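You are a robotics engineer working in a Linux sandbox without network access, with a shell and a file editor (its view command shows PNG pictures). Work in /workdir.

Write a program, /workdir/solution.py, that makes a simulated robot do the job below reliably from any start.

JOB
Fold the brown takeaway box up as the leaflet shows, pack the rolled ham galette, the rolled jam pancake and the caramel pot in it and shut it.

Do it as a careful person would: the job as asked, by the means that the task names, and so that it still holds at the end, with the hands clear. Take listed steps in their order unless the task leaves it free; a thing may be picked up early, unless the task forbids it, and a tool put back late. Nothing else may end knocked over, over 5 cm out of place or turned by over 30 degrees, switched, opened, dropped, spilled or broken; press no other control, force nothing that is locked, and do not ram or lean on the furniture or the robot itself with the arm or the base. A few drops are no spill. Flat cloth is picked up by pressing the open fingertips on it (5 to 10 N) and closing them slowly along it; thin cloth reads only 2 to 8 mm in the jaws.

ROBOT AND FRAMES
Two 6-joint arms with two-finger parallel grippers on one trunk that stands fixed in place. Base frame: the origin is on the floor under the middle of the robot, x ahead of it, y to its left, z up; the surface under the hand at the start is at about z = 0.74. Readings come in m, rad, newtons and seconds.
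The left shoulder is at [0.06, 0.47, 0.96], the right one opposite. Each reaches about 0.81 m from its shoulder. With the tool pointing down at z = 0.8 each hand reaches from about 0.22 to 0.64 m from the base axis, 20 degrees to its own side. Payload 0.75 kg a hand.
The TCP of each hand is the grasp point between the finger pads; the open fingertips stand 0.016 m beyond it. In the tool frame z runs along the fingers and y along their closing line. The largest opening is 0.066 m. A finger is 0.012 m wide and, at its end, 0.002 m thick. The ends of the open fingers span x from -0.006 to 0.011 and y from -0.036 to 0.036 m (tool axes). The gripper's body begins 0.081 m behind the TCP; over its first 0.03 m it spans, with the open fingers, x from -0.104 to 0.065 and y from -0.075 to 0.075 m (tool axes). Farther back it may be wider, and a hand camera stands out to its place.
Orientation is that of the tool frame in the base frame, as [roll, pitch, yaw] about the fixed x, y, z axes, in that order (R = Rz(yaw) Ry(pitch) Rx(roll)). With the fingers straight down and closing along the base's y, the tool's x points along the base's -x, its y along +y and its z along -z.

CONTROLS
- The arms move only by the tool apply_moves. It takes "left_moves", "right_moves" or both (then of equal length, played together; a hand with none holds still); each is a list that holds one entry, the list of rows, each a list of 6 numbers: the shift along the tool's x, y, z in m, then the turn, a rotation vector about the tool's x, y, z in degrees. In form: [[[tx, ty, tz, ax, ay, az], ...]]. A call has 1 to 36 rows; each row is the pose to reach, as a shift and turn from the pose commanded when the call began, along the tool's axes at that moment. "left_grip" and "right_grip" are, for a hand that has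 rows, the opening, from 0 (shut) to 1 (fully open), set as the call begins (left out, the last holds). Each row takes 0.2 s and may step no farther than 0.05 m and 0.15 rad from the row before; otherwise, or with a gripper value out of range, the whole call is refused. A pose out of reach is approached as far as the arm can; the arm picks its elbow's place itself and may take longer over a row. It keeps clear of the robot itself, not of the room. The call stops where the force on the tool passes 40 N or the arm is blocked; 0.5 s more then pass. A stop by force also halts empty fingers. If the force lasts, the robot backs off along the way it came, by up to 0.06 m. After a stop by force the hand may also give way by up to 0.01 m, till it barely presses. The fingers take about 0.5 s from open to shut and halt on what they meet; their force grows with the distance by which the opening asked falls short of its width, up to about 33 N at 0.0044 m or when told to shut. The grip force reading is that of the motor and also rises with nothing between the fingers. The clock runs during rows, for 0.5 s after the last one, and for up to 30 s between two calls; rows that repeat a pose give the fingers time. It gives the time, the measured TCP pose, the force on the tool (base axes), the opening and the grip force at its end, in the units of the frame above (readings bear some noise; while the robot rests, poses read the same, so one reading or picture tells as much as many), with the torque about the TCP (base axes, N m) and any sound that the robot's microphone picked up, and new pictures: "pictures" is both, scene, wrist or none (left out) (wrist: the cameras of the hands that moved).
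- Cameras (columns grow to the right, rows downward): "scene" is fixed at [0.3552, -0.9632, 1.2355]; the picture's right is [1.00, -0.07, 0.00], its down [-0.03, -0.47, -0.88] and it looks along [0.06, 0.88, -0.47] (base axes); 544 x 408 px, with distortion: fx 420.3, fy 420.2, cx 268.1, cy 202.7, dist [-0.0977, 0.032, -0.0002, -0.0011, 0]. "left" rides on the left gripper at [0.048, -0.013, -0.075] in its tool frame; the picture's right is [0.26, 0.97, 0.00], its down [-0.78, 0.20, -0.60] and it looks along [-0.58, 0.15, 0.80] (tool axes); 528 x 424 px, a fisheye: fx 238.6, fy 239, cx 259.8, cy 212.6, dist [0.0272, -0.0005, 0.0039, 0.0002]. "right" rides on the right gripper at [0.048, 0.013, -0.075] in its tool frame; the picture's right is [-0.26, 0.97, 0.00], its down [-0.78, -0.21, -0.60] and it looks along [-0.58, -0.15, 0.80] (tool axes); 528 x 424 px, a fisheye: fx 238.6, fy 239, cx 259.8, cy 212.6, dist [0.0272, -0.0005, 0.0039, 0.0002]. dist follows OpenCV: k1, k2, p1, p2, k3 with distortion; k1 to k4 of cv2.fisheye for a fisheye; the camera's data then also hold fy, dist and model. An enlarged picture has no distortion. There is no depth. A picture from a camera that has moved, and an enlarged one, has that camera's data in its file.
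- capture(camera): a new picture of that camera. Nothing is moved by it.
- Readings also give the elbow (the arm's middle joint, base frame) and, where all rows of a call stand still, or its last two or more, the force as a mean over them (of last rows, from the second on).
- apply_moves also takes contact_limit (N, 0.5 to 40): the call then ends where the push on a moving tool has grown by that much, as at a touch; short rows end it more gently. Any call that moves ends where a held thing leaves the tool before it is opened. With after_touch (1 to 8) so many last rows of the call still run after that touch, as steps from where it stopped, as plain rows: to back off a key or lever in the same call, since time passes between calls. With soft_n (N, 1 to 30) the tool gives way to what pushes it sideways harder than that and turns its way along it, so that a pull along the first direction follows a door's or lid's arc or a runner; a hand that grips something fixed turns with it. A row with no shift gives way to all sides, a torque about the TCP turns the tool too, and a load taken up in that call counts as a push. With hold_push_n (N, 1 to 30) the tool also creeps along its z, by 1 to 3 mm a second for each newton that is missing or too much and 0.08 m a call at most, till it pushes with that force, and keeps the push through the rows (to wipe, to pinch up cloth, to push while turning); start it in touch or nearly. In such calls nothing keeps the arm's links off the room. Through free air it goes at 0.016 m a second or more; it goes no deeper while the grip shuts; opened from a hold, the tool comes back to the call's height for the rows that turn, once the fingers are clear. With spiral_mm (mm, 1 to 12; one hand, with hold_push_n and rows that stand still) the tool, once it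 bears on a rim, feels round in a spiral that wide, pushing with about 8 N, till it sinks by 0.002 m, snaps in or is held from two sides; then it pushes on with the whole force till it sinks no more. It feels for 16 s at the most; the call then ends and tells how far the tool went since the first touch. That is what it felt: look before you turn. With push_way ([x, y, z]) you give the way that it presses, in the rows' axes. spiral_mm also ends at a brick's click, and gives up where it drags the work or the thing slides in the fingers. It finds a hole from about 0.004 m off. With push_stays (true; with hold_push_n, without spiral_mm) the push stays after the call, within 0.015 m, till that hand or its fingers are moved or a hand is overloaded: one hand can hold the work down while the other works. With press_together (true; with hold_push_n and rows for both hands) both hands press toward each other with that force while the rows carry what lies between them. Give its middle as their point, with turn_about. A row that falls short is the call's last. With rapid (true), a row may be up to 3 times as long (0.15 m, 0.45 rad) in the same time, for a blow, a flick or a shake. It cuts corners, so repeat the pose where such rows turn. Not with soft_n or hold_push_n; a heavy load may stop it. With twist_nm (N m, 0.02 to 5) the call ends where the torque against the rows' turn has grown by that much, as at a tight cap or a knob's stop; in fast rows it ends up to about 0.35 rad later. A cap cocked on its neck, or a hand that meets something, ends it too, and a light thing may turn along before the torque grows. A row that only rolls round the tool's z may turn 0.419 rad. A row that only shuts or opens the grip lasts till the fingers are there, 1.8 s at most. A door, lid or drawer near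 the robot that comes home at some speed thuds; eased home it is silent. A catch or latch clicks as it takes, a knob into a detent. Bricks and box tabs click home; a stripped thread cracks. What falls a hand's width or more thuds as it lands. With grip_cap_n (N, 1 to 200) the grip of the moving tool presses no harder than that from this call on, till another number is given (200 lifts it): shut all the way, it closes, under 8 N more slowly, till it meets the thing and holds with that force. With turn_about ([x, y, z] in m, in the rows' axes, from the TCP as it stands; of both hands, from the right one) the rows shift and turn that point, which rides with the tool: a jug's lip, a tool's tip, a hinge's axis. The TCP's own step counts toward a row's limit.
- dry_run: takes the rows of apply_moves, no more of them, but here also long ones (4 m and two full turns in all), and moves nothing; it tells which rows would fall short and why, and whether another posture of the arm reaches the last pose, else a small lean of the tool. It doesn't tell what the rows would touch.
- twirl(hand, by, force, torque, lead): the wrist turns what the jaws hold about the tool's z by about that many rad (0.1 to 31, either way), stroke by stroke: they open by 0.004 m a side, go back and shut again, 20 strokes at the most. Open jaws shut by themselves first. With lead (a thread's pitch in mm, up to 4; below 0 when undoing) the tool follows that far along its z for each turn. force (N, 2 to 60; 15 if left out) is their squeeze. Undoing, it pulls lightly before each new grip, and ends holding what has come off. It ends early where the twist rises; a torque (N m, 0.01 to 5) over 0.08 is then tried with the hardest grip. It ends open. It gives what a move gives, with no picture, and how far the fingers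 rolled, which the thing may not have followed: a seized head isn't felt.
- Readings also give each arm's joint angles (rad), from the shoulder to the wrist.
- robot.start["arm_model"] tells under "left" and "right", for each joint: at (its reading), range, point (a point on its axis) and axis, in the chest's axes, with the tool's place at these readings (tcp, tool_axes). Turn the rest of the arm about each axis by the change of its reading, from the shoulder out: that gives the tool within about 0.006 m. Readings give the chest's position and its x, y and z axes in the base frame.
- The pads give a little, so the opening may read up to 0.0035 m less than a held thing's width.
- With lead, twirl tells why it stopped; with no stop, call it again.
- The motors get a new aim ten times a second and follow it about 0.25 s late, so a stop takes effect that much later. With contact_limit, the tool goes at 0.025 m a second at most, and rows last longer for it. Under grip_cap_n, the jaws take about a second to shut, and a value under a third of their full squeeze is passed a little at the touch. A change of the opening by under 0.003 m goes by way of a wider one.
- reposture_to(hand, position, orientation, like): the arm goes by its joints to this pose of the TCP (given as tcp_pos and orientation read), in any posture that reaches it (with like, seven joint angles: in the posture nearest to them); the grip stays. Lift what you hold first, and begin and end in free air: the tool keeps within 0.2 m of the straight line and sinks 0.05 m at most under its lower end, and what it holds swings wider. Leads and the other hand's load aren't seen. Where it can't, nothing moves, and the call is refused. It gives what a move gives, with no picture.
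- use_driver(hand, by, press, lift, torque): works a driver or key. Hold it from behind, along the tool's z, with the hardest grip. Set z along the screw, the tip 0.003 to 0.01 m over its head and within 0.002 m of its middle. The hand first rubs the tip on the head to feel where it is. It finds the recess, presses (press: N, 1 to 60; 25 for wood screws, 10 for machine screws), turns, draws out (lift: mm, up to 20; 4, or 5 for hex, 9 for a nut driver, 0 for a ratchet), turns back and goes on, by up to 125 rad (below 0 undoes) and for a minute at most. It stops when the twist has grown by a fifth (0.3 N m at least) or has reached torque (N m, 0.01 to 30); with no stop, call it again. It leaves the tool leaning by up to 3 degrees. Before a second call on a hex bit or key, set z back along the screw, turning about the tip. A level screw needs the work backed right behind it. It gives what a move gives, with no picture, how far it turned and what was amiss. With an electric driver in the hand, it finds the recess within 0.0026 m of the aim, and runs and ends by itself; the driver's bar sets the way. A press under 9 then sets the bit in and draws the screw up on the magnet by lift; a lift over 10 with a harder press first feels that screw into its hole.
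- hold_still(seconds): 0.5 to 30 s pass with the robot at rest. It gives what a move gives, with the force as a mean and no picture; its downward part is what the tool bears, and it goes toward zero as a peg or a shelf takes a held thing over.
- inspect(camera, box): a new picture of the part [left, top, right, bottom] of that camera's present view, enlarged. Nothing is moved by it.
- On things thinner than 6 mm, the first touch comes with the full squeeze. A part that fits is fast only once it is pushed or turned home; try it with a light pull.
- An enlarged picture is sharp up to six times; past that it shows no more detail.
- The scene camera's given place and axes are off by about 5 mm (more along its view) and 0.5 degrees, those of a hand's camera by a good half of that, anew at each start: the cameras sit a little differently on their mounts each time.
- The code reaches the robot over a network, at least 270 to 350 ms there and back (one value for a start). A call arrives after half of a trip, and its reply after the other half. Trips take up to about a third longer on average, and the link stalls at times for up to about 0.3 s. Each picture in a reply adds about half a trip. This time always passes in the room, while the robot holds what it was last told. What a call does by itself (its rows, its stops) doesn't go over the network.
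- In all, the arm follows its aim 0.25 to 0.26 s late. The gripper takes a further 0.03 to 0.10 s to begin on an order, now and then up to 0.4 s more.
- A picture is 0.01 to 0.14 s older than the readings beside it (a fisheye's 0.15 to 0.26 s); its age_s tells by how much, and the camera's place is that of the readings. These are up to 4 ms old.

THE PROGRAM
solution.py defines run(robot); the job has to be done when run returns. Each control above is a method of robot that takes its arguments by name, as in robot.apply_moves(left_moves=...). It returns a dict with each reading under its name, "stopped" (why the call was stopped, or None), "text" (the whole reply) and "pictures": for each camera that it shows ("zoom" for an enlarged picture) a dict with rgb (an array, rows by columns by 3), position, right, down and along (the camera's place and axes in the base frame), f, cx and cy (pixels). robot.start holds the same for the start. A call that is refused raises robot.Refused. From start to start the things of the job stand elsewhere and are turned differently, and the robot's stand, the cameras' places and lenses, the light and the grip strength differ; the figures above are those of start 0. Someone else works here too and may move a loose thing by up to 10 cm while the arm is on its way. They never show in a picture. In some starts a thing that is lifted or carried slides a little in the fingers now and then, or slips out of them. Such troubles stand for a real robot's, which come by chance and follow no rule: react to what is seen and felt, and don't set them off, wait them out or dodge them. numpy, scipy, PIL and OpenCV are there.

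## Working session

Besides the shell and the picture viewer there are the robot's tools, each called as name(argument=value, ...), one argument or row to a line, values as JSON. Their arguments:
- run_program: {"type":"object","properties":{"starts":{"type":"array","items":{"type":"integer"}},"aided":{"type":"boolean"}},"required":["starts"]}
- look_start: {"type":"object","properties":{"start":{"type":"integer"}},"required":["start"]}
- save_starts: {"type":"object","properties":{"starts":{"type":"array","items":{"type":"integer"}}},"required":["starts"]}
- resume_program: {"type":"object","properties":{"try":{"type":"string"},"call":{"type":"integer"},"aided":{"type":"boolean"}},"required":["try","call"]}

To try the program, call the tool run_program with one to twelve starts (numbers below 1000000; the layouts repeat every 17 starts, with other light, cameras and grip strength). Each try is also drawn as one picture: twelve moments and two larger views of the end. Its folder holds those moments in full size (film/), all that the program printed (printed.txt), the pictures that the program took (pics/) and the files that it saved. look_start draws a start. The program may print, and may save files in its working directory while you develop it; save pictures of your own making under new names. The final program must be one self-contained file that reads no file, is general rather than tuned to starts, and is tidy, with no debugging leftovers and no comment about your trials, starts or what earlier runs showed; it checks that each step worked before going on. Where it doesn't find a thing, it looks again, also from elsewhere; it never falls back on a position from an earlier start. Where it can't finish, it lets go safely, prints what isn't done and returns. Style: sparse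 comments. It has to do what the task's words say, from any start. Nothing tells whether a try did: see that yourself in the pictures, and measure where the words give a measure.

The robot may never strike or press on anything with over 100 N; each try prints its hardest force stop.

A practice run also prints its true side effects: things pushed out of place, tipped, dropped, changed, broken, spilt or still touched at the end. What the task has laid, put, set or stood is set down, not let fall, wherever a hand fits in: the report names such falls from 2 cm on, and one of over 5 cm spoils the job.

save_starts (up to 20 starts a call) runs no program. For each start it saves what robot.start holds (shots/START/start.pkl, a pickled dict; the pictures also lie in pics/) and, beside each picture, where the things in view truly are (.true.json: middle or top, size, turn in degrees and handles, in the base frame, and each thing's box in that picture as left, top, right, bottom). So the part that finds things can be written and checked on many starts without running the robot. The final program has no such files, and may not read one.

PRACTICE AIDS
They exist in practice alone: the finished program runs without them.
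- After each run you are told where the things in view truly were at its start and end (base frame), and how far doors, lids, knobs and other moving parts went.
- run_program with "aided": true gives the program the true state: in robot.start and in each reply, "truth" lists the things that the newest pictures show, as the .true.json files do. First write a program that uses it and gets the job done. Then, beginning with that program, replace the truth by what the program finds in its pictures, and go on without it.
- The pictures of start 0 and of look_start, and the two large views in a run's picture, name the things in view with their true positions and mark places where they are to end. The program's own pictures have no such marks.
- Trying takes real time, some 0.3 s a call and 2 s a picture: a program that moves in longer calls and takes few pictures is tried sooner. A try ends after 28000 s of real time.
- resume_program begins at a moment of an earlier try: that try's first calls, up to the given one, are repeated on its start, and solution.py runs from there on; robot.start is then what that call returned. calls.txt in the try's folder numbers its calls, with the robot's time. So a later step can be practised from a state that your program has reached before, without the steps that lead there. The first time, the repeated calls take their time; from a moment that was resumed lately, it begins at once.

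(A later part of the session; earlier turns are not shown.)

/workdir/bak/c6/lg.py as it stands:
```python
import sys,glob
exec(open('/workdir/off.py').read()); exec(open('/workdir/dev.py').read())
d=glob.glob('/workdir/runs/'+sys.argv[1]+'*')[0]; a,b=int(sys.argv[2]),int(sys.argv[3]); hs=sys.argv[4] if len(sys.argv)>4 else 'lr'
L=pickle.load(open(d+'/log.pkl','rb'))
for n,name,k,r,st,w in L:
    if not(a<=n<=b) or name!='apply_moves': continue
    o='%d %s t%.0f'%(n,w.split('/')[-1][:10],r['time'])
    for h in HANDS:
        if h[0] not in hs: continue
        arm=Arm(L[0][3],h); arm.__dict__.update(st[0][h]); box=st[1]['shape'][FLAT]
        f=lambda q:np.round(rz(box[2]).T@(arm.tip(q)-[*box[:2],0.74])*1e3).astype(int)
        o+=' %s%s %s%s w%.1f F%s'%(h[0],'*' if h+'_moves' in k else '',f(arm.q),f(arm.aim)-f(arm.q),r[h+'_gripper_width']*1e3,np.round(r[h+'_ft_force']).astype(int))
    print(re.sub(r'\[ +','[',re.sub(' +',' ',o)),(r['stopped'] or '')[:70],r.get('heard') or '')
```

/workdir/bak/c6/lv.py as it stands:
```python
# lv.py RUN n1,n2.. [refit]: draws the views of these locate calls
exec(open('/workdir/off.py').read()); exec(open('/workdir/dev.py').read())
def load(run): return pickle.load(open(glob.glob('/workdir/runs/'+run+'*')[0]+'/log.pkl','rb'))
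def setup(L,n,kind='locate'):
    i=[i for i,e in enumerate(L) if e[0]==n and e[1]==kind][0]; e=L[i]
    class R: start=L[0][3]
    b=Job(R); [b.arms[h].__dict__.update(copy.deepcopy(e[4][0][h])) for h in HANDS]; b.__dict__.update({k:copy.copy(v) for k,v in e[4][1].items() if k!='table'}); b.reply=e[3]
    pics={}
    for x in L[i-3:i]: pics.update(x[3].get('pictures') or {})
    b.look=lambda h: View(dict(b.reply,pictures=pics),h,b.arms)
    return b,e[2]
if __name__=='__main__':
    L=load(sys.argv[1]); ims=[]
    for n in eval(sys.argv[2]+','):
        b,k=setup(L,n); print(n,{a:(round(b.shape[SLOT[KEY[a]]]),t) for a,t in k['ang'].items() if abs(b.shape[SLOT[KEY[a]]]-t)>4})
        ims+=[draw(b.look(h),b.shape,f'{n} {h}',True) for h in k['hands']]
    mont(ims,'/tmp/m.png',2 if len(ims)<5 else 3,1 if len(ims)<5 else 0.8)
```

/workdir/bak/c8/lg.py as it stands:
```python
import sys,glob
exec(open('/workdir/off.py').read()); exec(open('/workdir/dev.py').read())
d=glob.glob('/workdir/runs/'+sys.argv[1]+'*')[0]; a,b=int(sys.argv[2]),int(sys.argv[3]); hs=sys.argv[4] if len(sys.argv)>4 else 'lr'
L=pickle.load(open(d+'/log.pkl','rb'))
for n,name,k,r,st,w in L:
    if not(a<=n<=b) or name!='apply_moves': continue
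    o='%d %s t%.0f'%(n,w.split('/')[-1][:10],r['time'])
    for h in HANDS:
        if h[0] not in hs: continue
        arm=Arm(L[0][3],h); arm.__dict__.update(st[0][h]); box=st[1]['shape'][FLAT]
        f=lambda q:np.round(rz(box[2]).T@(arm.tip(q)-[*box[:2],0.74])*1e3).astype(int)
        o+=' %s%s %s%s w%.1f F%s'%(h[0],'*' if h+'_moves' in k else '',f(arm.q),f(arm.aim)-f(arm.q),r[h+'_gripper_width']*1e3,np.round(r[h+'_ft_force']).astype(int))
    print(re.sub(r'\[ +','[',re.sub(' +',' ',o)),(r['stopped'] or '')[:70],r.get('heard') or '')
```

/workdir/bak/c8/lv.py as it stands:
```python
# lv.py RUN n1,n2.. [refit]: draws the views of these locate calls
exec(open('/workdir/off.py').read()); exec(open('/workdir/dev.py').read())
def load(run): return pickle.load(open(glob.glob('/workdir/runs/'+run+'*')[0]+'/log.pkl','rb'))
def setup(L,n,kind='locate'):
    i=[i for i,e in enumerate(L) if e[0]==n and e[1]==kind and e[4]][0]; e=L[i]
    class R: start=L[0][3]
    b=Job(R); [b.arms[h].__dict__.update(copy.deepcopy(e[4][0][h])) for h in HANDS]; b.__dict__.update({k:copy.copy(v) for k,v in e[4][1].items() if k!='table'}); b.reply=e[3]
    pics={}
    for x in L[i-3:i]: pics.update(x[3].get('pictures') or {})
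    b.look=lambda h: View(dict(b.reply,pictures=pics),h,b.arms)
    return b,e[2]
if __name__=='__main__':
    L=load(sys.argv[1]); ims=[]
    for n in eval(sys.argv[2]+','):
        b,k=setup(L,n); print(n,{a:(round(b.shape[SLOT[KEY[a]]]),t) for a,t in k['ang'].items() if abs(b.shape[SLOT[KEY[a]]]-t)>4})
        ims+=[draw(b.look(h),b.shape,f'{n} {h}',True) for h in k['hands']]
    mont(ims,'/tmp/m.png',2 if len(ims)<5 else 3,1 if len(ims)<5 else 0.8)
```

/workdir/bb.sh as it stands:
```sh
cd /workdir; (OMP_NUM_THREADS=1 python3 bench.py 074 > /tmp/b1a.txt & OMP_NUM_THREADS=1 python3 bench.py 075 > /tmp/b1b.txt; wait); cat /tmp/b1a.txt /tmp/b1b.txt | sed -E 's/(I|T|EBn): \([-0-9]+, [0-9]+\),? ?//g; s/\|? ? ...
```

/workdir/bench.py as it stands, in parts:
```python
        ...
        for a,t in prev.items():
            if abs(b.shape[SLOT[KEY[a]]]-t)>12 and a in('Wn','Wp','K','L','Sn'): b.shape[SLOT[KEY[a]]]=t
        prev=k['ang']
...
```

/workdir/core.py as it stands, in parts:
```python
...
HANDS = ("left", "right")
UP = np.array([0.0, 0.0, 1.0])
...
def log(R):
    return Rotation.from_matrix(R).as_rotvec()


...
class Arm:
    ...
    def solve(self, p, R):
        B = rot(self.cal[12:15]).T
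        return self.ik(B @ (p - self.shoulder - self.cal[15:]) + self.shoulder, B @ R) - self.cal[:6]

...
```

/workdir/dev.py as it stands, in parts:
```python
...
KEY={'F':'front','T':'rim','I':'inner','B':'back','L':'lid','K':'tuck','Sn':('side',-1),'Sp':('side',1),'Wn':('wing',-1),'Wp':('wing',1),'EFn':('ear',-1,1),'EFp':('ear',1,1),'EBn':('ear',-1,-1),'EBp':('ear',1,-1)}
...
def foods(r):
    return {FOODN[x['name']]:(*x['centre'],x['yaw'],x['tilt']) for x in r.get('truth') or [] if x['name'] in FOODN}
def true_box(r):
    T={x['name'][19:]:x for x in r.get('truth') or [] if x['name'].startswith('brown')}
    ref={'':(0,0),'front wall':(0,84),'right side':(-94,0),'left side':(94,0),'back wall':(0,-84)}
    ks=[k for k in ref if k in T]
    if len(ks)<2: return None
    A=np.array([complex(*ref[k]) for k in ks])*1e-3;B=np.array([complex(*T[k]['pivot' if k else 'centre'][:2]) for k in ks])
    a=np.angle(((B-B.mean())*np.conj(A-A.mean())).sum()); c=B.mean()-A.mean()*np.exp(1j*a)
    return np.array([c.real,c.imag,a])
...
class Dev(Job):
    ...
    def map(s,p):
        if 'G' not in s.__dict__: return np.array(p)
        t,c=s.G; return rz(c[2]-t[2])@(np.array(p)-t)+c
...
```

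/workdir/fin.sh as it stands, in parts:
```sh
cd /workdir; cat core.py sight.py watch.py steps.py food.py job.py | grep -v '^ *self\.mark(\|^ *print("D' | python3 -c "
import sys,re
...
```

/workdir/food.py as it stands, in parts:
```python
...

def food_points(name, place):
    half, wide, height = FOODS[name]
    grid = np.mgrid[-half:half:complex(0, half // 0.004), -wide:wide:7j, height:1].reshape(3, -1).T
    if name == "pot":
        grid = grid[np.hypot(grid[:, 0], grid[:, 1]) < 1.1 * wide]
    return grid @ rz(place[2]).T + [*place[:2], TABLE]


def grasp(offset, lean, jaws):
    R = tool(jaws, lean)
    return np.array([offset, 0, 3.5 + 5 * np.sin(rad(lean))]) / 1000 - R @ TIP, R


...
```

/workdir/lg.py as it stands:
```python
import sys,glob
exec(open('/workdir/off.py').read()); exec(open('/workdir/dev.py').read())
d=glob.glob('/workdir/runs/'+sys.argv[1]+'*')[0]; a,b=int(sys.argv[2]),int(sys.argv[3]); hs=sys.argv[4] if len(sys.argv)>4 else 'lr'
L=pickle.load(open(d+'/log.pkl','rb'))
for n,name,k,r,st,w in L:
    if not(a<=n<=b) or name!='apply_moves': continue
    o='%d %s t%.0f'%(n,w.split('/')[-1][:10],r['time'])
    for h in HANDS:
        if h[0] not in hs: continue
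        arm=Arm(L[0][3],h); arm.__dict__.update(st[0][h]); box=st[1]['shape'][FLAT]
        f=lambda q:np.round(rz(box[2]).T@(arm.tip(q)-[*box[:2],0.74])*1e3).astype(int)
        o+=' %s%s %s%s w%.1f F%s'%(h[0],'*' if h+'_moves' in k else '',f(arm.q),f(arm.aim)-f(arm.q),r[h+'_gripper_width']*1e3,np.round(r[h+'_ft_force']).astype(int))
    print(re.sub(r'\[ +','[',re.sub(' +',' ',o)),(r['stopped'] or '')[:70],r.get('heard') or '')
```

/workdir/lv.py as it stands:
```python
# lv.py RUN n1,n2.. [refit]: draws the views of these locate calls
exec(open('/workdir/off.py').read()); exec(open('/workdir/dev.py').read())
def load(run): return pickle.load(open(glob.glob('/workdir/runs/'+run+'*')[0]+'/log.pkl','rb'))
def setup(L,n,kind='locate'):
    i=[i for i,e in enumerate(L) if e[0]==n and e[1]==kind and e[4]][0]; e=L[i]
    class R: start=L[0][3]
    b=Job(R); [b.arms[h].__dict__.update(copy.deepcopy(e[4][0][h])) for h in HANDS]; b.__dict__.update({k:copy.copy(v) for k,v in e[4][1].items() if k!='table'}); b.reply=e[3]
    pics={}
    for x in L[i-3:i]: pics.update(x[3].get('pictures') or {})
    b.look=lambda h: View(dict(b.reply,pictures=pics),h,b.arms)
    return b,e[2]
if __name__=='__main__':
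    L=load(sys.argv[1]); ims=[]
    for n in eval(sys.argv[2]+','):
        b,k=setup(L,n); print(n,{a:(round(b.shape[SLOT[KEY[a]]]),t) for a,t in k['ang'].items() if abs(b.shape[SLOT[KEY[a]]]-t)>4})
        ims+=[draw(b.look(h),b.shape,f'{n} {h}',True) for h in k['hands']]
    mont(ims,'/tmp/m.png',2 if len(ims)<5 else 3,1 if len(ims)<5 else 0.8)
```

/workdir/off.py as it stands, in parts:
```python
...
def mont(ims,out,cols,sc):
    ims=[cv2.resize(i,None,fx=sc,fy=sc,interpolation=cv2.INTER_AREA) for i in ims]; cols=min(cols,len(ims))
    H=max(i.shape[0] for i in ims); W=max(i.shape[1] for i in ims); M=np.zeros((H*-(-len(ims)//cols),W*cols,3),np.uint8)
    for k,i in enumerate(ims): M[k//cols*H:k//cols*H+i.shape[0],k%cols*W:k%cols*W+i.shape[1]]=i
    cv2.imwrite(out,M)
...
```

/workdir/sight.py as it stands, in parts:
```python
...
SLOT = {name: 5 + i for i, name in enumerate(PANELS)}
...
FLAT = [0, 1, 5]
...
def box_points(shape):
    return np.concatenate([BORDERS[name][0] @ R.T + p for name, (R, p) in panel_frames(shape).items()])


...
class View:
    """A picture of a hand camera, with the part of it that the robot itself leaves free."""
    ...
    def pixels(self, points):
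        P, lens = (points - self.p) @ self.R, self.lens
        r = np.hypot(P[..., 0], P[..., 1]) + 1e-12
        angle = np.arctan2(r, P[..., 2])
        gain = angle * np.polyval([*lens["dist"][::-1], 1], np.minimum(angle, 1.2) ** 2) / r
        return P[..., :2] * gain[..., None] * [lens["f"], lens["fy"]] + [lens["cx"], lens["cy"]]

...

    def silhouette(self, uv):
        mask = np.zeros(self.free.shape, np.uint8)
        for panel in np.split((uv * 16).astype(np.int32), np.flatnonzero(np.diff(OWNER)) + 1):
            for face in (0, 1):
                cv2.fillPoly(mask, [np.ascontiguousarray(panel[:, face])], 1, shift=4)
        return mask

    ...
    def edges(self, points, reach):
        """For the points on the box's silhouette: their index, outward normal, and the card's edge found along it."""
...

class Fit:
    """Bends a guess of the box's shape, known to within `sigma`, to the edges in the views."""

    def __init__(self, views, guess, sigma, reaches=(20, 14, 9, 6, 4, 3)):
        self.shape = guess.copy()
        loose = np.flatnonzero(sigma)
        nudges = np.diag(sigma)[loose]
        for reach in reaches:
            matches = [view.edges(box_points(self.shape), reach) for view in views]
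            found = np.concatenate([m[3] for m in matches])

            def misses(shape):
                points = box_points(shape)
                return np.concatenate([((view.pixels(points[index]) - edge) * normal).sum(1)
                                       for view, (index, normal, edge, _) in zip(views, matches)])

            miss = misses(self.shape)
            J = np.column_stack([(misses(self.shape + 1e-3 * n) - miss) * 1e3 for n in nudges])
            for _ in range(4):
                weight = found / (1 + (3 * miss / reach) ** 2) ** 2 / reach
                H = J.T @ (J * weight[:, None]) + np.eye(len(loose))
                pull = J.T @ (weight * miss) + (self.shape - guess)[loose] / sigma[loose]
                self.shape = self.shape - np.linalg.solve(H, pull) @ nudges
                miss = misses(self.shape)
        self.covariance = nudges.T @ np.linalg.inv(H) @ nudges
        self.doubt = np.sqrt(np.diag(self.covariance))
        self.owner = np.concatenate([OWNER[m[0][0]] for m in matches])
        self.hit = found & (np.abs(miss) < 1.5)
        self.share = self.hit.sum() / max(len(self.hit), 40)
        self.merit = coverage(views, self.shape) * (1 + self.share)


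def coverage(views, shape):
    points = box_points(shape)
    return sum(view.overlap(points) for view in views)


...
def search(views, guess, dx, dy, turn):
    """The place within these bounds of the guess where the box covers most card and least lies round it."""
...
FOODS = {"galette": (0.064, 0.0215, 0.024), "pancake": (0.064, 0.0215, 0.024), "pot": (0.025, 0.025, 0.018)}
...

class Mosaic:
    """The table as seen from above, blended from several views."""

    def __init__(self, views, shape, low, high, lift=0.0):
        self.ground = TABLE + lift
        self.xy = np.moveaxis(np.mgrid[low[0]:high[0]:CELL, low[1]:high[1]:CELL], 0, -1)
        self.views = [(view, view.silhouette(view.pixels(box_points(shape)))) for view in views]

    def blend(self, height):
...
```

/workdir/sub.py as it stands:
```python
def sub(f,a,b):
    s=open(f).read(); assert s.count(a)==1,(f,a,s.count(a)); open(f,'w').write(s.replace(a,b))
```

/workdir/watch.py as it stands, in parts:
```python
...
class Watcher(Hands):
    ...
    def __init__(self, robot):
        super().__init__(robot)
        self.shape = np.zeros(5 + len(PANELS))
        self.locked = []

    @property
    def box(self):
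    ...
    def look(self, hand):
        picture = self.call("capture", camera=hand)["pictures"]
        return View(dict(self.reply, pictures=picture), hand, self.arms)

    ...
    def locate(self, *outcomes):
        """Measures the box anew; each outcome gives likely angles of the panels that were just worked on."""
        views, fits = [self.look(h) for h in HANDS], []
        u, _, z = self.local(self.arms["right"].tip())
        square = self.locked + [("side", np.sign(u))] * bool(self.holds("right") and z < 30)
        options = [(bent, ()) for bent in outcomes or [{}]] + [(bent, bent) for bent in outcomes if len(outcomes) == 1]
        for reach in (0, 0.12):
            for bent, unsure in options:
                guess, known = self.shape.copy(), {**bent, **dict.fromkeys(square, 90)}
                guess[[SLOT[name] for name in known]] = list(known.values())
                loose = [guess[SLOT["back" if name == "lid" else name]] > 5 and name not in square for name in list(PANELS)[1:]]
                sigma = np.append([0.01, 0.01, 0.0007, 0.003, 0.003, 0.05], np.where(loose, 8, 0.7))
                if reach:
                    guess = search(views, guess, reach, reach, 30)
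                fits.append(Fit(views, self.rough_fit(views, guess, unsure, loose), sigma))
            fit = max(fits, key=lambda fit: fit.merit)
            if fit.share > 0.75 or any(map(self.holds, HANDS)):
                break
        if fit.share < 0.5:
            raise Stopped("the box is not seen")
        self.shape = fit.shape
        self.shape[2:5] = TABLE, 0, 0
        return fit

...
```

View /tmp/m.png

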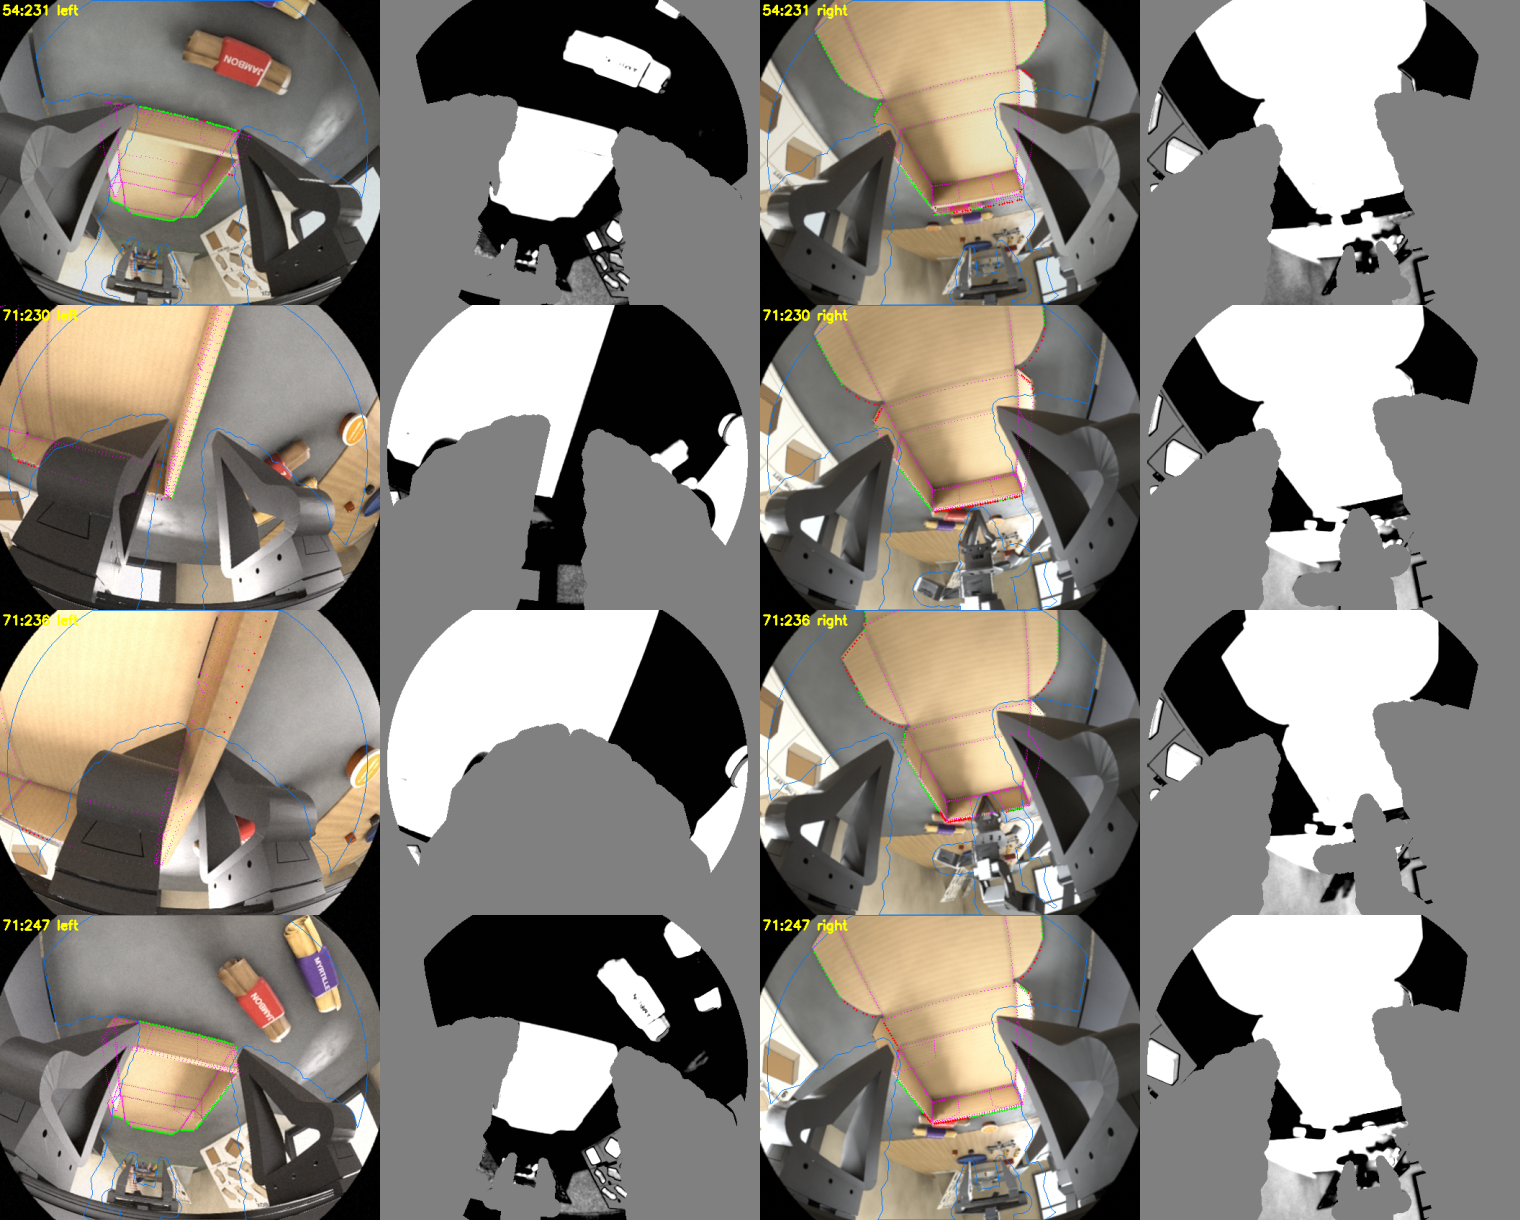

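```bash
cd /workdir; grep '^D \[\|gauge' runs/076_start71/out.txt | cut -c1-260; cat > t.py <<'E'
exec(open('/workdir/lv.py').read().split("if __name__")[0])
def true_shape(b,k):
    s=b.shape.copy(); s[FLAT]=k['tbox']
    for a,t in k['ang'].items(): s[SLOT[KEY[a]]]=t
    return s
sig=np.r_[0.01,0.01,0.005,0.003,0.003,0.02,np.zeros(14)]
for f in sorted(glob.glob('/tmp/cases/'+sys.argv[1]+'*.pkl')):
    L=pickle.load(open(f,'rb')); E={h:[] for h in HANDS}
    for e in [e for e in L if e[1]=='locate' and e[4]]:
        b,k=setup(L,e[0]); t=true_shape(b,k)
        for h in HANDS:
            try: F=Fit([b.look(h)],t,sig,(9,6,4,3))
            except Exception: continue
            if F.share>0.75 and F.doubt[:3].max()<0.0012: E[h].append(np.r_[e[0],(F.shape-t)[:3]*1e3,np.degrees((F.shape-t)[5])])
    print(f[-15:-4],*['%s n%d %s sd %s'%(h[0],len(E[h]),np.mean(E[h],0)[1:].round(1),np.std(E[h],0)[1:].round(1)) for h in HANDS])
    if len(sys.argv)>2:
        for h in HANDS: print(h,*[str(x.round(0).astype(int)) for x in E[h]])
E
python3 t.py 076_start71 v;  python3 t.py 07
```

```text
D [ 0.3446 -0.253  -0.747 ] [1.7 1.5 2.8 1.8 1.7 1.3 1.6 1.  1.2 0.8 3.7 2.  5.7 1.5 0.8 1.6 1.5 2.4] [145, 60, 82, 92, 185, 127, 125, 107, 128, 86, 141, 76, 160, 106, 116, 118, 146, 87]
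D [ 0.3447 -0.253  -0.7472] [1.7 1.6 2.9 1.8 1.8 1.4 1.5 0.9 1.2 0.8 3.6 2.1 5.7 1.5 0.8 1.6 1.3 2.4] [145, 60, 82, 92, 186, 127, 126, 107, 129, 87, 141, 87, 161, 106, 116, 117, 146, 87]
gauge 4.9 5.0 0.6
076_start71 l n15 [ 0.2  0.5 -0.5 -0.1] sd [0.3 0.8 0.5 0.1] r n19 [-0.1 -0.9  0.3  0.1] sd [0.4 0.5 0.3 0.1]
left [66  0  0  0  0] [77  0  0  0  0] [90  0  0  0  0] [93  0  0  0  0] [99  0  1  0  0] [127   0   1  -1   0] [140   0   1   0   0] [143   0   2  -1   0] [149   1   2   0   0] [157   0   0  -1   0] [161   0   0  -1   0] [169   0   0  -1   0] [172   0   0  -1   0] [183   1   1  -1   0] [187   0   1  -1   0]
right [60 -1  0  1  0] [66  0  0  1  0] [77 -1 -1  0  0] [80  0 -1  0  0] [90 -1 -1  0  0] [109   1  -1   0   0] [127   0  -1   1   0] [130   0   0   1   0] [140   0  -1   1   0] [227   0   0   0   0] [230   0  -1   0   0] [275   0  -1   0   0] [286   0  -1   0   0] [289   0  -2   0   0] [300   0  -1   0   0] [308   0  -2   0   0] [319   0  -1   0   0] [322   0  -1   0   0] [333   0  -1   0   0]
074_start19 l n20 [-0.3 -0.  -0.3  0.1] sd [0.3 0.6 0.4 0.1] r n24 [-0.6  1.2  1.7  0.2] sd [0.5 0.8 1.  0.1]
074_start24 l n20 [0.5 0.9 0.9 0.1] sd [0.4 0.4 0.3 0.1] r n26 [-0.5 -0.   0.5  0. ] sd [0.3 0.8 0.3 0.1]
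074_start27 l n18 [-0.3  1.1  0.5 -0.2] sd [0.3 0.4 0.4 0.1] r n23 [-0.3  0.2  0.6 -0.1] sd [0.4 0.8 0.3 0.1]
074_start30 l n18 [-0.1  0.4  0.1 -0.2] sd [0.5 0.5 0.3 0.1] r n23 [ 0.3 -0.7  0.6 -0.1] sd [0.4 0.6 0.2 0.1]
074_start31 l n19 [-0.2  0.4  0.6  0.2] sd [0.5 0.4 0.3 0.1] r n30 [ 0.4  0.4  0.2 -0. ] sd [0.3 0.9 0.4 0.2]
074_start32 l n19 [-0.3  0.6  0.3  0.1] sd [0.5 0.4 0.2 0.1] r n23 [ 0.5 -0.1  0.2 -0. ] sd [0.3 0.7 0.4 0.1]
074_start33 l n21 [-1.   2.2  0.4  0. ] sd [0.3 0.3 0.4 0.1] r n23 [-0.6 -0.4  0.7 -0. ] sd [0.5 0.8 0.6 0.2]
074_start35 l n22 [-0.3 -0.7  0.8  0.2] sd [0.3 0.3 0.3 0.1] r n23 [-0.8  0.3  0.2  0.3] sd [0.5 0.7 0.6 0.1]
074_start39 l n21 [-1.3  0.1 -0.2 -0.2] sd [0.7 0.6 0.6 0.1] r n25 [-0.1  0.2 -0.4 -0.1] sd [0.5 0.7 0.6 0.1]
074_start45 l n19 [-0.5  0.2 -0.4 -0. ] sd [0.5 0.4 0.6 0.1] r n23 [-0.3  0.2  1.6 -0. ] sd [0.4 0.6 0.6 0.1]
075_start51 l n20 [0.4 1.3 0.  0.1] sd [0.4 0.5 0.5 0.1] r n24 [-0.4 -0.2  0.4  0. ] sd [0.3 0.7 0.4 0.2]
075_start54 l n19 [-0.  -1.   0.3 -0.1] sd [0.5 0.9 0.8 0.2] r n30 [-0.2 -0.6 -0.6  0. ] sd [0.5 1.2 1.1 0.1]
075_start55 l n20 [-0.5 -0.1  0.1  0.1] sd [0.3 0.5 0.8 0.2] r n24 [-0.6 -0.   1.   0.1] sd [0.4 0.8 0.7 0.2]
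075_start59 l n22 [-1.1  0.8  0.   0.1] sd [0.4 0.6 0.6 0.1] r n31 [-0.8  0.3  0.6  0.1] sd [0.5 0.8 0.3 0.1]
075_start60 l n18 [-0.3 -0.4  0.2 -0.2] sd [0.4 0.4 0.3 0.1] r n24 [-0.  -0.4  0.8 -0.2] sd [0.3 0.7 0.4 0.1]
075_start63 l n22 [0.5 0.1 0.1 0.1] sd [0.5 0.4 0.6 0.1] r n26 [-0.5  0.6  0.1  0.2] sd [0.5 1.1 0.3 0.1]
075_start65 l n20 [ 0.3  0.3 -0.1  0.2] sd [0.4 0.5 0.4 0.1] r n24 [0.1 0.8 0.2 0. ] sd [0.4 1.1 0.3 0.1]
076_start54 l n15 [-0.4 -1.2  0.  -0.1] sd [0.5 0.7 1.  0.2] r n9 [ 0.3  0.2  1.4 -0.1] sd [0.3 0.4 0.4 0.2]
076_start57 l n20 [-0.7 -0.2  0.2 -0.1] sd [0.3 0.4 0.3 0.1] r n21 [-0.8  0.5  0.2  0.1] sd [0.4 0.6 0.5 0.1]
076_start68 l n18 [ 0.5  0.9  0.5 -0. ] sd [0.6 0.7 0.7 0.1] r n24 [ 0.  -0.2  0.4 -0. ] sd [0.4 1.  0.4 0.1]
076_start70 l n23 [-0.5  0.   0.4 -0.1] sd [0.3 0.3 0.4 0.1] r n27 [-0.9  0.2  0.6  0.1] sd [0.5 1.1 0.8 0.1]
076_start71 l n15 [ 0.2  0.5 -0.5 -0.1] sd [0.3 0.8 0.5 0.1] r n19 [-0.1 -0.9  0.3  0.1] sd [0.4 0.5 0.3 0.1]
076_start72 l n23 [-0.4  0.6  0.   0.1] sd [0.6 0.4 0.2 0.1] r n24 [-1.3 -0.7  0.5  0.2] sd [0.5 1.2 0.7 0.2]
076_start74 l n23 [-0.6 -0.8 -0.1 -0.1] sd [0.5 0.6 0.4 0.2] r n26 [-0.2  0.4 -0.1 -0. ] sd [0.6 0.7 0.3 0.1]
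076_start75 l n21 [ 0.2  0.2  0.  -0.1] sd [0.3 0.5 0.4 0.1] r n22 [ 0.1  0.6  0.6 -0.2] sd [0.5 0.9 0.7 0.2]
076_start78 l n19 [-0.1  0.5  0.1 -0.1] sd [0.5 0.3 0.4 0.1] r n24 [ 0.2 -0.1  0.6 -0.1] sd [0.4 0.9 0.5 0.1]
076_start79 l n20 [-0.6  0.3 -0.4 -0. ] sd [0.5 0.5 0.6 0.1] r n24 [ 0.2 -0.6  0.   0. ] sd [0.4 0.8 0.5 0.1]
```

```bash
cd /workdir; python3 lg.py 076_start57 330 352 l | cut -c1-110; cat > t.py <<'E'
exec(open('/workdir/lv.py').read().split("if __name__")[0])
L=load('076_start57'); ims=[]
for e in L:
    if 331<=e[0]<=353 and e[1]!='locate':
        f=foods(e[3]).get('pancake')
        if f: print(e[0],e[1],e[5],f)
        if e[0] in(334,335): print(e[3]['text'][:200].replace('\n','|'), e[3]['left_finger_force'])
        for h,p in (e[3].get('pictures') or {}).items():
            im=p['rgb'][:,:,::-1].copy(); cv2.putText(im,f'{e[0]} {h}',(3,20),0,0.6,(0,255,255),2); ims.append(im)
mont(ims[:3]+ims[4:7],'/tmp/m.png',3,0.8)
E
python3 t.py
```

```text
330 carry t760 l* [3 267 95][-2 1 -1] w65.8 F[10 -6 -6]  
332 carry t762 l* [2 268 34][-1 0 0] w65.8 F[3 0 4]  
333 carry t764 l* [1 269 5][0 -1 -1] w65.8 F[1 -1 5]  
334 carry t767 l* [-1 269 3][2 -1 1] w44.2 F[1 -1 5]  
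335 carry t772 l* [-50 -3 76][0 -2 -1] w43.0 F[-10 15 2]  
339 carry t778 l* [-53 -7 13][3 2 -3] w43.0 F[8 -14 11]  
340 carry t780 l* [-53 -5 8][3 0 2] w49.9 F[-7 11 4]  
341 carry t781 l* [-51 -5 96][1 0 -1] w49.9 F[0 -1 -5]  
342 withdraw t783 l [-51 -5 96][1 0 -1] w49.9 F[-1 -2 -6]  
343 withdraw t784 l [-51 -5 97][1 0 -2] w49.9 F[0 -1 -5]  
344 withdraw t786 l [-51 -5 98][1 0 -3] w49.9 F[0 -1 -5]  
345 withdraw t787 l* [-52 -4 96][1 -1 2] w60.0 F[14 -24 -2]  
346 stand_by t788 l* [-52 -4 97][1 -1 1] w60.0 F[14 -24 -3]  
347 stand_by t789 l [-52 -4 97][1 -1 1] w60.0 F[13 -23 -3]  
348 stand_by t797 l* [25 154 126][6 13 4] w65.9 F[10 -13 -2]  
349 stand_by t799 l* [32 168 128][-1 -1 2] w65.9 F[9 -9 -4]  
352 carry t802 l* [36 170 129][-1 0 1] w65.9 F[11 -10 -2]  
331 capture look_again/look_again (0.376, 0.236, 0.752, -68.0, 0)
332 apply_moves carry/carry (0.347, 0.278, 0.752, -68.0, 0)
333 apply_moves carry/carry (0.348, 0.279, 0.752, -66.0, 0)
334 apply_moves carry/carry (0.352, 0.282, 0.752, -62.0, 0)
time: 766.9|left_tcp_pos: [0.3748, 0.2392, 0.7617]|left_orientation: [-3.133, -0.194, -1.108]|left_ft_force: [1.1, -1.4, 5.3]|left_mean force: [0.77, -0.55, 3.58]|left_ft_torque: [0.05, 0.36, 0.02]|le 10.1
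335 apply_moves carry/carry (0.322, 0.013, 0.805, -84.0, 28)
time: 772.2|left_tcp_pos: [0.3238, -0.0368, 0.8334]|left_orientation: [2.965, -0.189, -1.457]|left_ft_force: [-9.5, 14.9, 1.6]|left_ft_torque: [-0.06, -0.23, 0.01]|left_gripper_width: 0.043|left_finge 9.7
336 capture carry/follow_box (0.322, 0.013, 0.805, -84.0, 28)
337 capture carry/follow_box (0.322, 0.013, 0.805, -84.0, 28)
338 capture carry/slide (0.322, 0.013, 0.805, -84.0, 28)
339 apply_moves carry/carry (0.325, -0.05, 0.789, -85.0, 33)
340 apply_moves carry/carry (0.325, -0.055, 0.786, -82.0, 31)
341 apply_moves carry/carry (0.325, -0.055, 0.786, -82.0, 30)
342 apply_moves attempt/withdraw (0.325, -0.055, 0.786, -82.0, 30)
343 apply_moves attempt/withdraw (0.325, -0.055, 0.786, -82.0, 30)
344 apply_moves attempt/withdraw (0.325, -0.055, 0.786, -82.0, 30)
345 apply_moves attempt/withdraw (0.325, -0.055, 0.786, -82.0, 30)
346 apply_moves review/stand_by (0.325, -0.055, 0.786, -82.0, 30)
347 apply_moves review/stand_by (0.325, -0.055, 0.786, -82.0, 30)
348 apply_moves review/stand_by (0.325, -0.055, 0.786, -82.0, 30)
349 apply_moves review/stand_by (0.325, -0.055, 0.786, -82.0, 30)
350 capture fill/review (0.325, -0.055, 0.786, -82.0, 30)
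351 capture fill/review (0.325, -0.055, 0.786, -82.0, 30)
352 apply_moves carry/carry (0.325, -0.055, 0.786, -82.0, 30)
353 apply_moves carry/carry (0.325, -0.055, 0.786, -82.0, 30)
```

View /tmp/m.png

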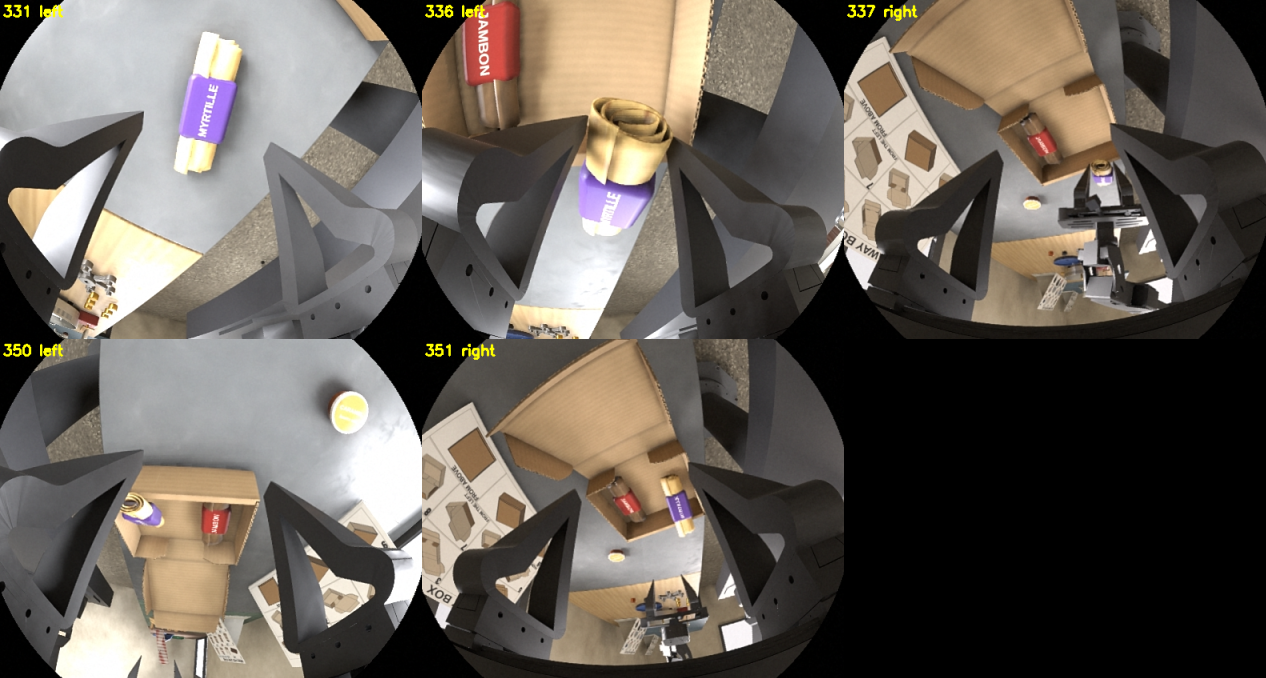

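```bash
cd /workdir; cat > t.py <<'E'
exec(open('/workdir/lv.py').read().split("if __name__")[0])
from collections import Counter
S=[]
for d in sorted(glob.glob('runs/07[456]*')):
    L=pickle.load(open(d+'/log.pkl','rb')); last={}; lb=None
    for e in L:
        if e[1] in('locate','point'): continue
        for n,f in foods(e[3]).items():
            if n in last and np.hypot(*(np.subtract(f,last[n])[:2]))>0.012 and not 0.035<e[3].get('left_gripper_width',0)<0.0495 and abs(f[2]-last[n][2])<0.002: print(d[-11:],e[0],e[5],n,'moved',round(1e3*np.hypot(*(np.subtract(f,last[n])[:2]))),round(f[3]-last[n][3]))
            last[n]=f
        b=true_box(e[3])
        if b is not None:
            if lb is not None and np.hypot(*(b-lb)[:2])>0.02 and not re.search('drag|sweep|shut|raise_',e[5] or ''): print(d[-11:],e[0],e[5],'box moved',((b-lb)*[1e3,1e3,57.3]).round())
            lb=b
    t=open(d+'/out.txt').read()
    for m in re.finditer(r'D carry (\w+) .* lean (\d+) off (\S+).*\n(?:[FL].*\n)*S\d+ seen (\S+) true (\S+) z (\S+) tilt (\d+)',t):
        if m[1]!='pot': S.append((int(m[3]),int(m[2]),m[1][0],m[4],m[5],m[6],m[7]))
        elif abs(int(m[5]))>4 or int(m[7])>4 or int(m[6])<6: print(d[-11:],m.groups())
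print(' | '.join(' '.join(map(str,s)) for s in sorted(S)))
E
python3 t.py
```

```text
074_start19 365  galette moved 13 8
074_start19 365  pancake moved 12 -6
074_start31 20 carry/carry galette moved 51 5
074_start33 402 fold/shut galette moved 13 -1
074_start33 402 fold/shut pancake moved 12 -1
074_start33 402 fold/shut pot moved 13 -2
075_start51 390 fold/shut galette moved 13 -1
075_start51 390 fold/shut pancake moved 12 -1
075_start51 390 fold/shut pot moved 13 -2
075_start54 380 carry/carry pancake moved 54 1
075_start54 443 fold/shut galette moved 25 2
075_start54 443 fold/shut pancake moved 21 2
075_start54 443 fold/shut pot moved 24 2
075_start54 444 fold/shut galette moved 23 0
075_start54 444 fold/shut pancake moved 23 0
075_start54 444 fold/shut pot moved 24 0
075_start54 457 hold/drag galette moved 12 -3
075_start54 531 fold/shut galette moved 12 -1
075_start55 306 carry/carry galette moved 67 1
075_start55 309 carry/carry galette moved 105 -10
075_start59 178 fold/roll_front pancake moved 50 0
075_start65 33 carry/carry pot moved 67 -1
075_start65 34 carry/carry pot moved 12 1
076_start57 311 rake/rake galette moved 62 -33
076_start57 312 rake/rake galette moved 16 -6
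076_start57 332 carry/carry pancake moved 51 0
076_start57 335 carry/carry box moved [  5. -48.  11.]
076_start68 319 carry/carry galette moved 85 0
076_start70 413 fold/shut galette moved 12 -1
076_start74 316 rake/rake galette moved 61 -32
076_start74 317 rake/rake galette moved 17 -6
076_start78 377 fold/shut galette moved 12 -1
076_start79 34 carry/carry pancake moved 71 -2
076_start79 36 carry/carry pancake moved 22 0
-4 40 g 0 3 10 1 | -4 40 g 3 4 8 10 | -4 40 g 5 5 6 10 | -4 40 g None 6 11 0 | -3 32 g 1 1 8 10 | -3 32 g None 9 8 0 | -2 24 g -1 -1 10 10 | -2 24 g -1 -1 9 10 | -2 24 g -1 -2 13 10 | -2 24 g -10 1 13 10 | -2 24 g -10 2 13 10 | -2 24 g -12 2 13 10 | -2 24 g -2 -3 12 10 | -2 24 g -2 7 11 10 | -2 24 g -5 5 11 10 | -2 24 g -5 5 12 10 | -2 24 g -6 3 12 11 | -2 24 g -7 2 12 11 | -2 24 g -8 1 11 10 | -2 24 g 0 -2 11 10 | -2 24 g 0 0 11 10 | -2 24 g 0 0 13 10 | -2 24 g 1 -0 12 10 | -2 24 g 1 1 11 10 | -2 24 g 1 2 11 1 | -2 24 g 2 0 12 10 | -2 24 g 2 1 10 10 | -2 24 g 2 8 9 11 | -2 24 g 3 3 12 0 | -1 15 g -1 -4 14 0 | -1 15 g 1 6 15 0 | -1 15 g 2 8 11 1 | -1 15 g 5 5 10 0 | 0 0 g -1 -3 13 0 | 0 0 g 4 1 11 0 | 0 0 p -1 -4 8 1 | 0 0 p -4 -2 12 1 | 0 0 p -5 -0 15 0 | 0 0 p -5 0 15 1 | 0 0 p 0 -2 11 0 | 0 0 p 1 -2 12 0 | 0 0 p 1 -2 13 0 | 0 0 p 1 0 13 0 | 0 0 p 2 -2 15 0 | 0 0 p 3 -2 14 0 | 0 0 p 3 1 12 0 | 0 0 p 4 -1 12 1 | 0 0 p 4 -1 13 0 | 0 7 g 0 -1 16 0 | 0 7 p -1 -3 13 10 | 0 7 p -10 3 16 11 | 0 7 p -4 1 14 0 | 0 7 p 0 -4 11 10 | 0 7 p 0 -5 14 10 | 0 7 p 1 -3 15 10 | 0 7 p 1 -4 17 10 | 0 7 p 2 -1 11 10 | 0 7 p 2 -2 11 10 | 0 7 p 2 -2 13 10 | 0 7 p 2 -3 12 10 | 0 7 p 2 -3 13 10 | 0 7 p 2 -3 13 10 | 0 7 p 2 -4 12 10 | 0 7 p 2 -5 13 10 | 0 7 p 3 -2 12 11 | 0 7 p 3 -2 13 10 | 0 7 p 3 -2 13 10 | 0 7 p 3 -3 13 10 | 0 7 p 3 -3 15 10 | 0 7 p 4 -1 14 10 | 0 7 p 4 -2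 13 10 | 0 7 p 5 -2 15 10 | 0 7 p None 48 -6 28 | 42 0 p -3 5 13 10
```

```bash
cd /workdir; mkdir -p bak/c8b; cp *.py bak/c8b/; python3 - <<'E'
from sub import sub
s=open('sight.py').read()
a=s.index('class Fit:'); b=s.index('def coverage(')
s=s[:a]+'''class Fit:
    """Bends a guess of the box's shape, known to within `sigma`, to the edges in the views; each camera may be off by `play`."""

    def __init__(self, views, shape, sigma, play=(0, 0, 0)):
        guess, sigma = np.append(shape, np.zeros(3 * len(views))), np.append(sigma, np.tile(play, len(views)))
        points = lambda x: box_points(x) + x[len(shape):].reshape(-1, 1, 1, 3)
        x, loose = guess, np.flatnonzero(sigma)
        nudges = np.diag(sigma)[loose]
        for reach in (20, 14, 9, 6, 4, 3):
            matches = [view.edges(P, reach) for view, P in zip(views, points(x))]
            found = np.concatenate([m[3] for m in matches])

            def misses(x):
                return np.concatenate([((view.pixels(P[index]) - edge) * normal).sum(1)
                                       for view, P, (index, normal, edge, _) in zip(views, points(x), matches)])

            miss = misses(x)
            J = np.column_stack([(misses(x + 1e-3 * n) - miss) * 1e3 for n in nudges])
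            for _ in range(4):
                weight = found / (1 + (3 * miss / reach) ** 2) ** 2 / reach
                H = J.T @ (J * weight[:, None]) + np.eye(len(loose))
                pull = J.T @ (weight * miss) + (x - guess)[loose] / sigma[loose]
                x = x - np.linalg.solve(H, pull) @ nudges
                miss = misses(x)
        self.shape = x[:len(shape)]
        self.covariance = nudges.T @ np.linalg.inv(H) @ nudges
        self.hit = found & (np.abs(miss) < 1.5)
        self.share = self.hit.sum() / max(len(self.hit), 40)
        self.merit = sum(map(View.overlap, views, points(x))) * (1 + self.share)


'''+s[b:]
s=s.replace('''    def silhouette(self, uv):
''','''    def hide(self, points):
        outline = cv2.convexHull(self.pixels(points).astype(np.int32))
        for layer in (self.free, self.card):
            cv2.fillPoly(layer, [outline], 0)
            cv2.polylines(layer, [outline], True, 0, 5)

    def silhouette(self, uv):
''')
f=open('food.py').read()
a=f.index('def food_points('); b=f.index('def grasp(')
s=s.replace('class Mosaic:',f[a:b]+'class Mosaic:'); f=f[:a]+f[b:]
open('sight.py','w').write(s); open('food.py','w').write(f)
sub('watch.py','''        self.locked = []
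''','''        self.locked = []
        self.food = {}
''')
sub('watch.py','''        views, fits = [self.look(h) for h in HANDS], []
''','''        views, fits = [self.look(h) for h in HANDS], []
        for view, (name, place) in product(views, self.food.items()):
            view.hide(np.vstack([food_points(name, place) - z * UP for z in (0, FOODS[name][2])]))
''')
sub('watch.py','unsure, loose), sigma))','unsure, loose), sigma, (0.002, 0.002, 0.001)))')
sub('watch.py','for bent in outcomes if len(outcomes) == 1]','for bent in outcomes if bent and sum(map(bool, outcomes)) == 1]')
E
grep -n 'doubt\|\.owner' core.py sight.py watch.py steps.py food.py job.py dev.py
rm /tmp/cases/074_start{27,30,31,32,35}.pkl /tmp/cases/075_start{59,60,65}.pkl
sed -i 's/bench.py 074 /bench.py "07[45]" /; s/bench.py 075 /bench.py 076 /' bb.sh; sed -i "s/and a in('Wn','Wp','K','L','Sn')/and a in('Wn','Wp','K','L','Sn','F','EBp','EBn')/" bench.py; time sh bb.sh
```

```text
19 share 0.953 min 0.79 err [0.65 0.98 0.19]
24 share 0.973 min 0.84 err [0.36 0.63 0.1 ]| 458 0.98 e[1 0 0] {L: (80, 94)}
33 share 0.976 min 0.88 err [0.73 1.2  0.11]
39 share 0.959 min 0.71 err [0.7  0.56 0.15] 195 0.73 e[ 1 -3  0] {Sn: (80, 88), Sp: (79, 88)}
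45 share 0.976 min 0.85 err [0.52 0.49 0.09] 110 0.86 e[0 0 0] {Sp: (80, 71)} 
51 share 0.978 min 0.88 err [0.37 0.82 0.11] 96 0.88 e[0 0 0] {Sp: (81, 70)} | 207 0.97 e[0 6 0] {Sn: (100, 88)} 
54 share 0.932 min 0.61 err [0.61 1.04 0.11]| 451 0.74 e[ 0 -1  0] {K: (32, -31)} | 481 0.84 e[-2  0  0] {K: (81, -34)} | 511 0.67 e[-2  0  0] {K: (36, -36), L: (38, 52)} | 541 0.61 e[-2  0  0] {K: (45, -36), L: (39, 52), Wp: (82, 90)}
55 share 0.962 min 0.79 err [0.44 0.47 0.14]
63 share 0.983 min 0.86 err [0.35 0.5  0.21]
54 share 0.952 min 0.87 err [0.68 0.87 0.16]
57 share 0.969 min 0.75 err [0.68 0.56 0.16] 337 0.75 e[ 0  5 -2] 
68 share 0.959 min 0.88 err [0.39 0.75 0.09] 96 0.91 e[ 0 -1  0] {Sp: (79, 70)} 
70 share 0.973 min 0.85 err [0.59 0.52 0.13]
71 share 0.953 min 0.85 err [0.49 1.33 0.13] 183 0.96 e[1 4 0]  | 215 0.93 e[0 4 0] {} | 247 0.94 e[0 1 0] {EBp: (90, -1)} 
72 share 0.952 min 0.81 err [1.09 0.54 0.18] 83 0.83 e[ 0 -1  0] {Sp: (78, 69)} 
74 share 0.972 min 0.86 err [0.37 0.57 0.11] 
75 share 0.959 min 0.85 err [0.33 0.53 0.17] 196 1.00 e[-1 -1  0] {Sn: (79, 88)}
78 share 0.964 min 0.80 err [0.34 0.48 0.13] 84 0.83 e[0 0 0] {Sp: (83, 70)} 
79 share 0.978 min 0.85 err [0.45 0.41 0.08] 120 0.95 e[0 0 0] {Sp: (80, 71)} 
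real	2m4.062s
user	4m4.290s
sys	0m1.257s
```

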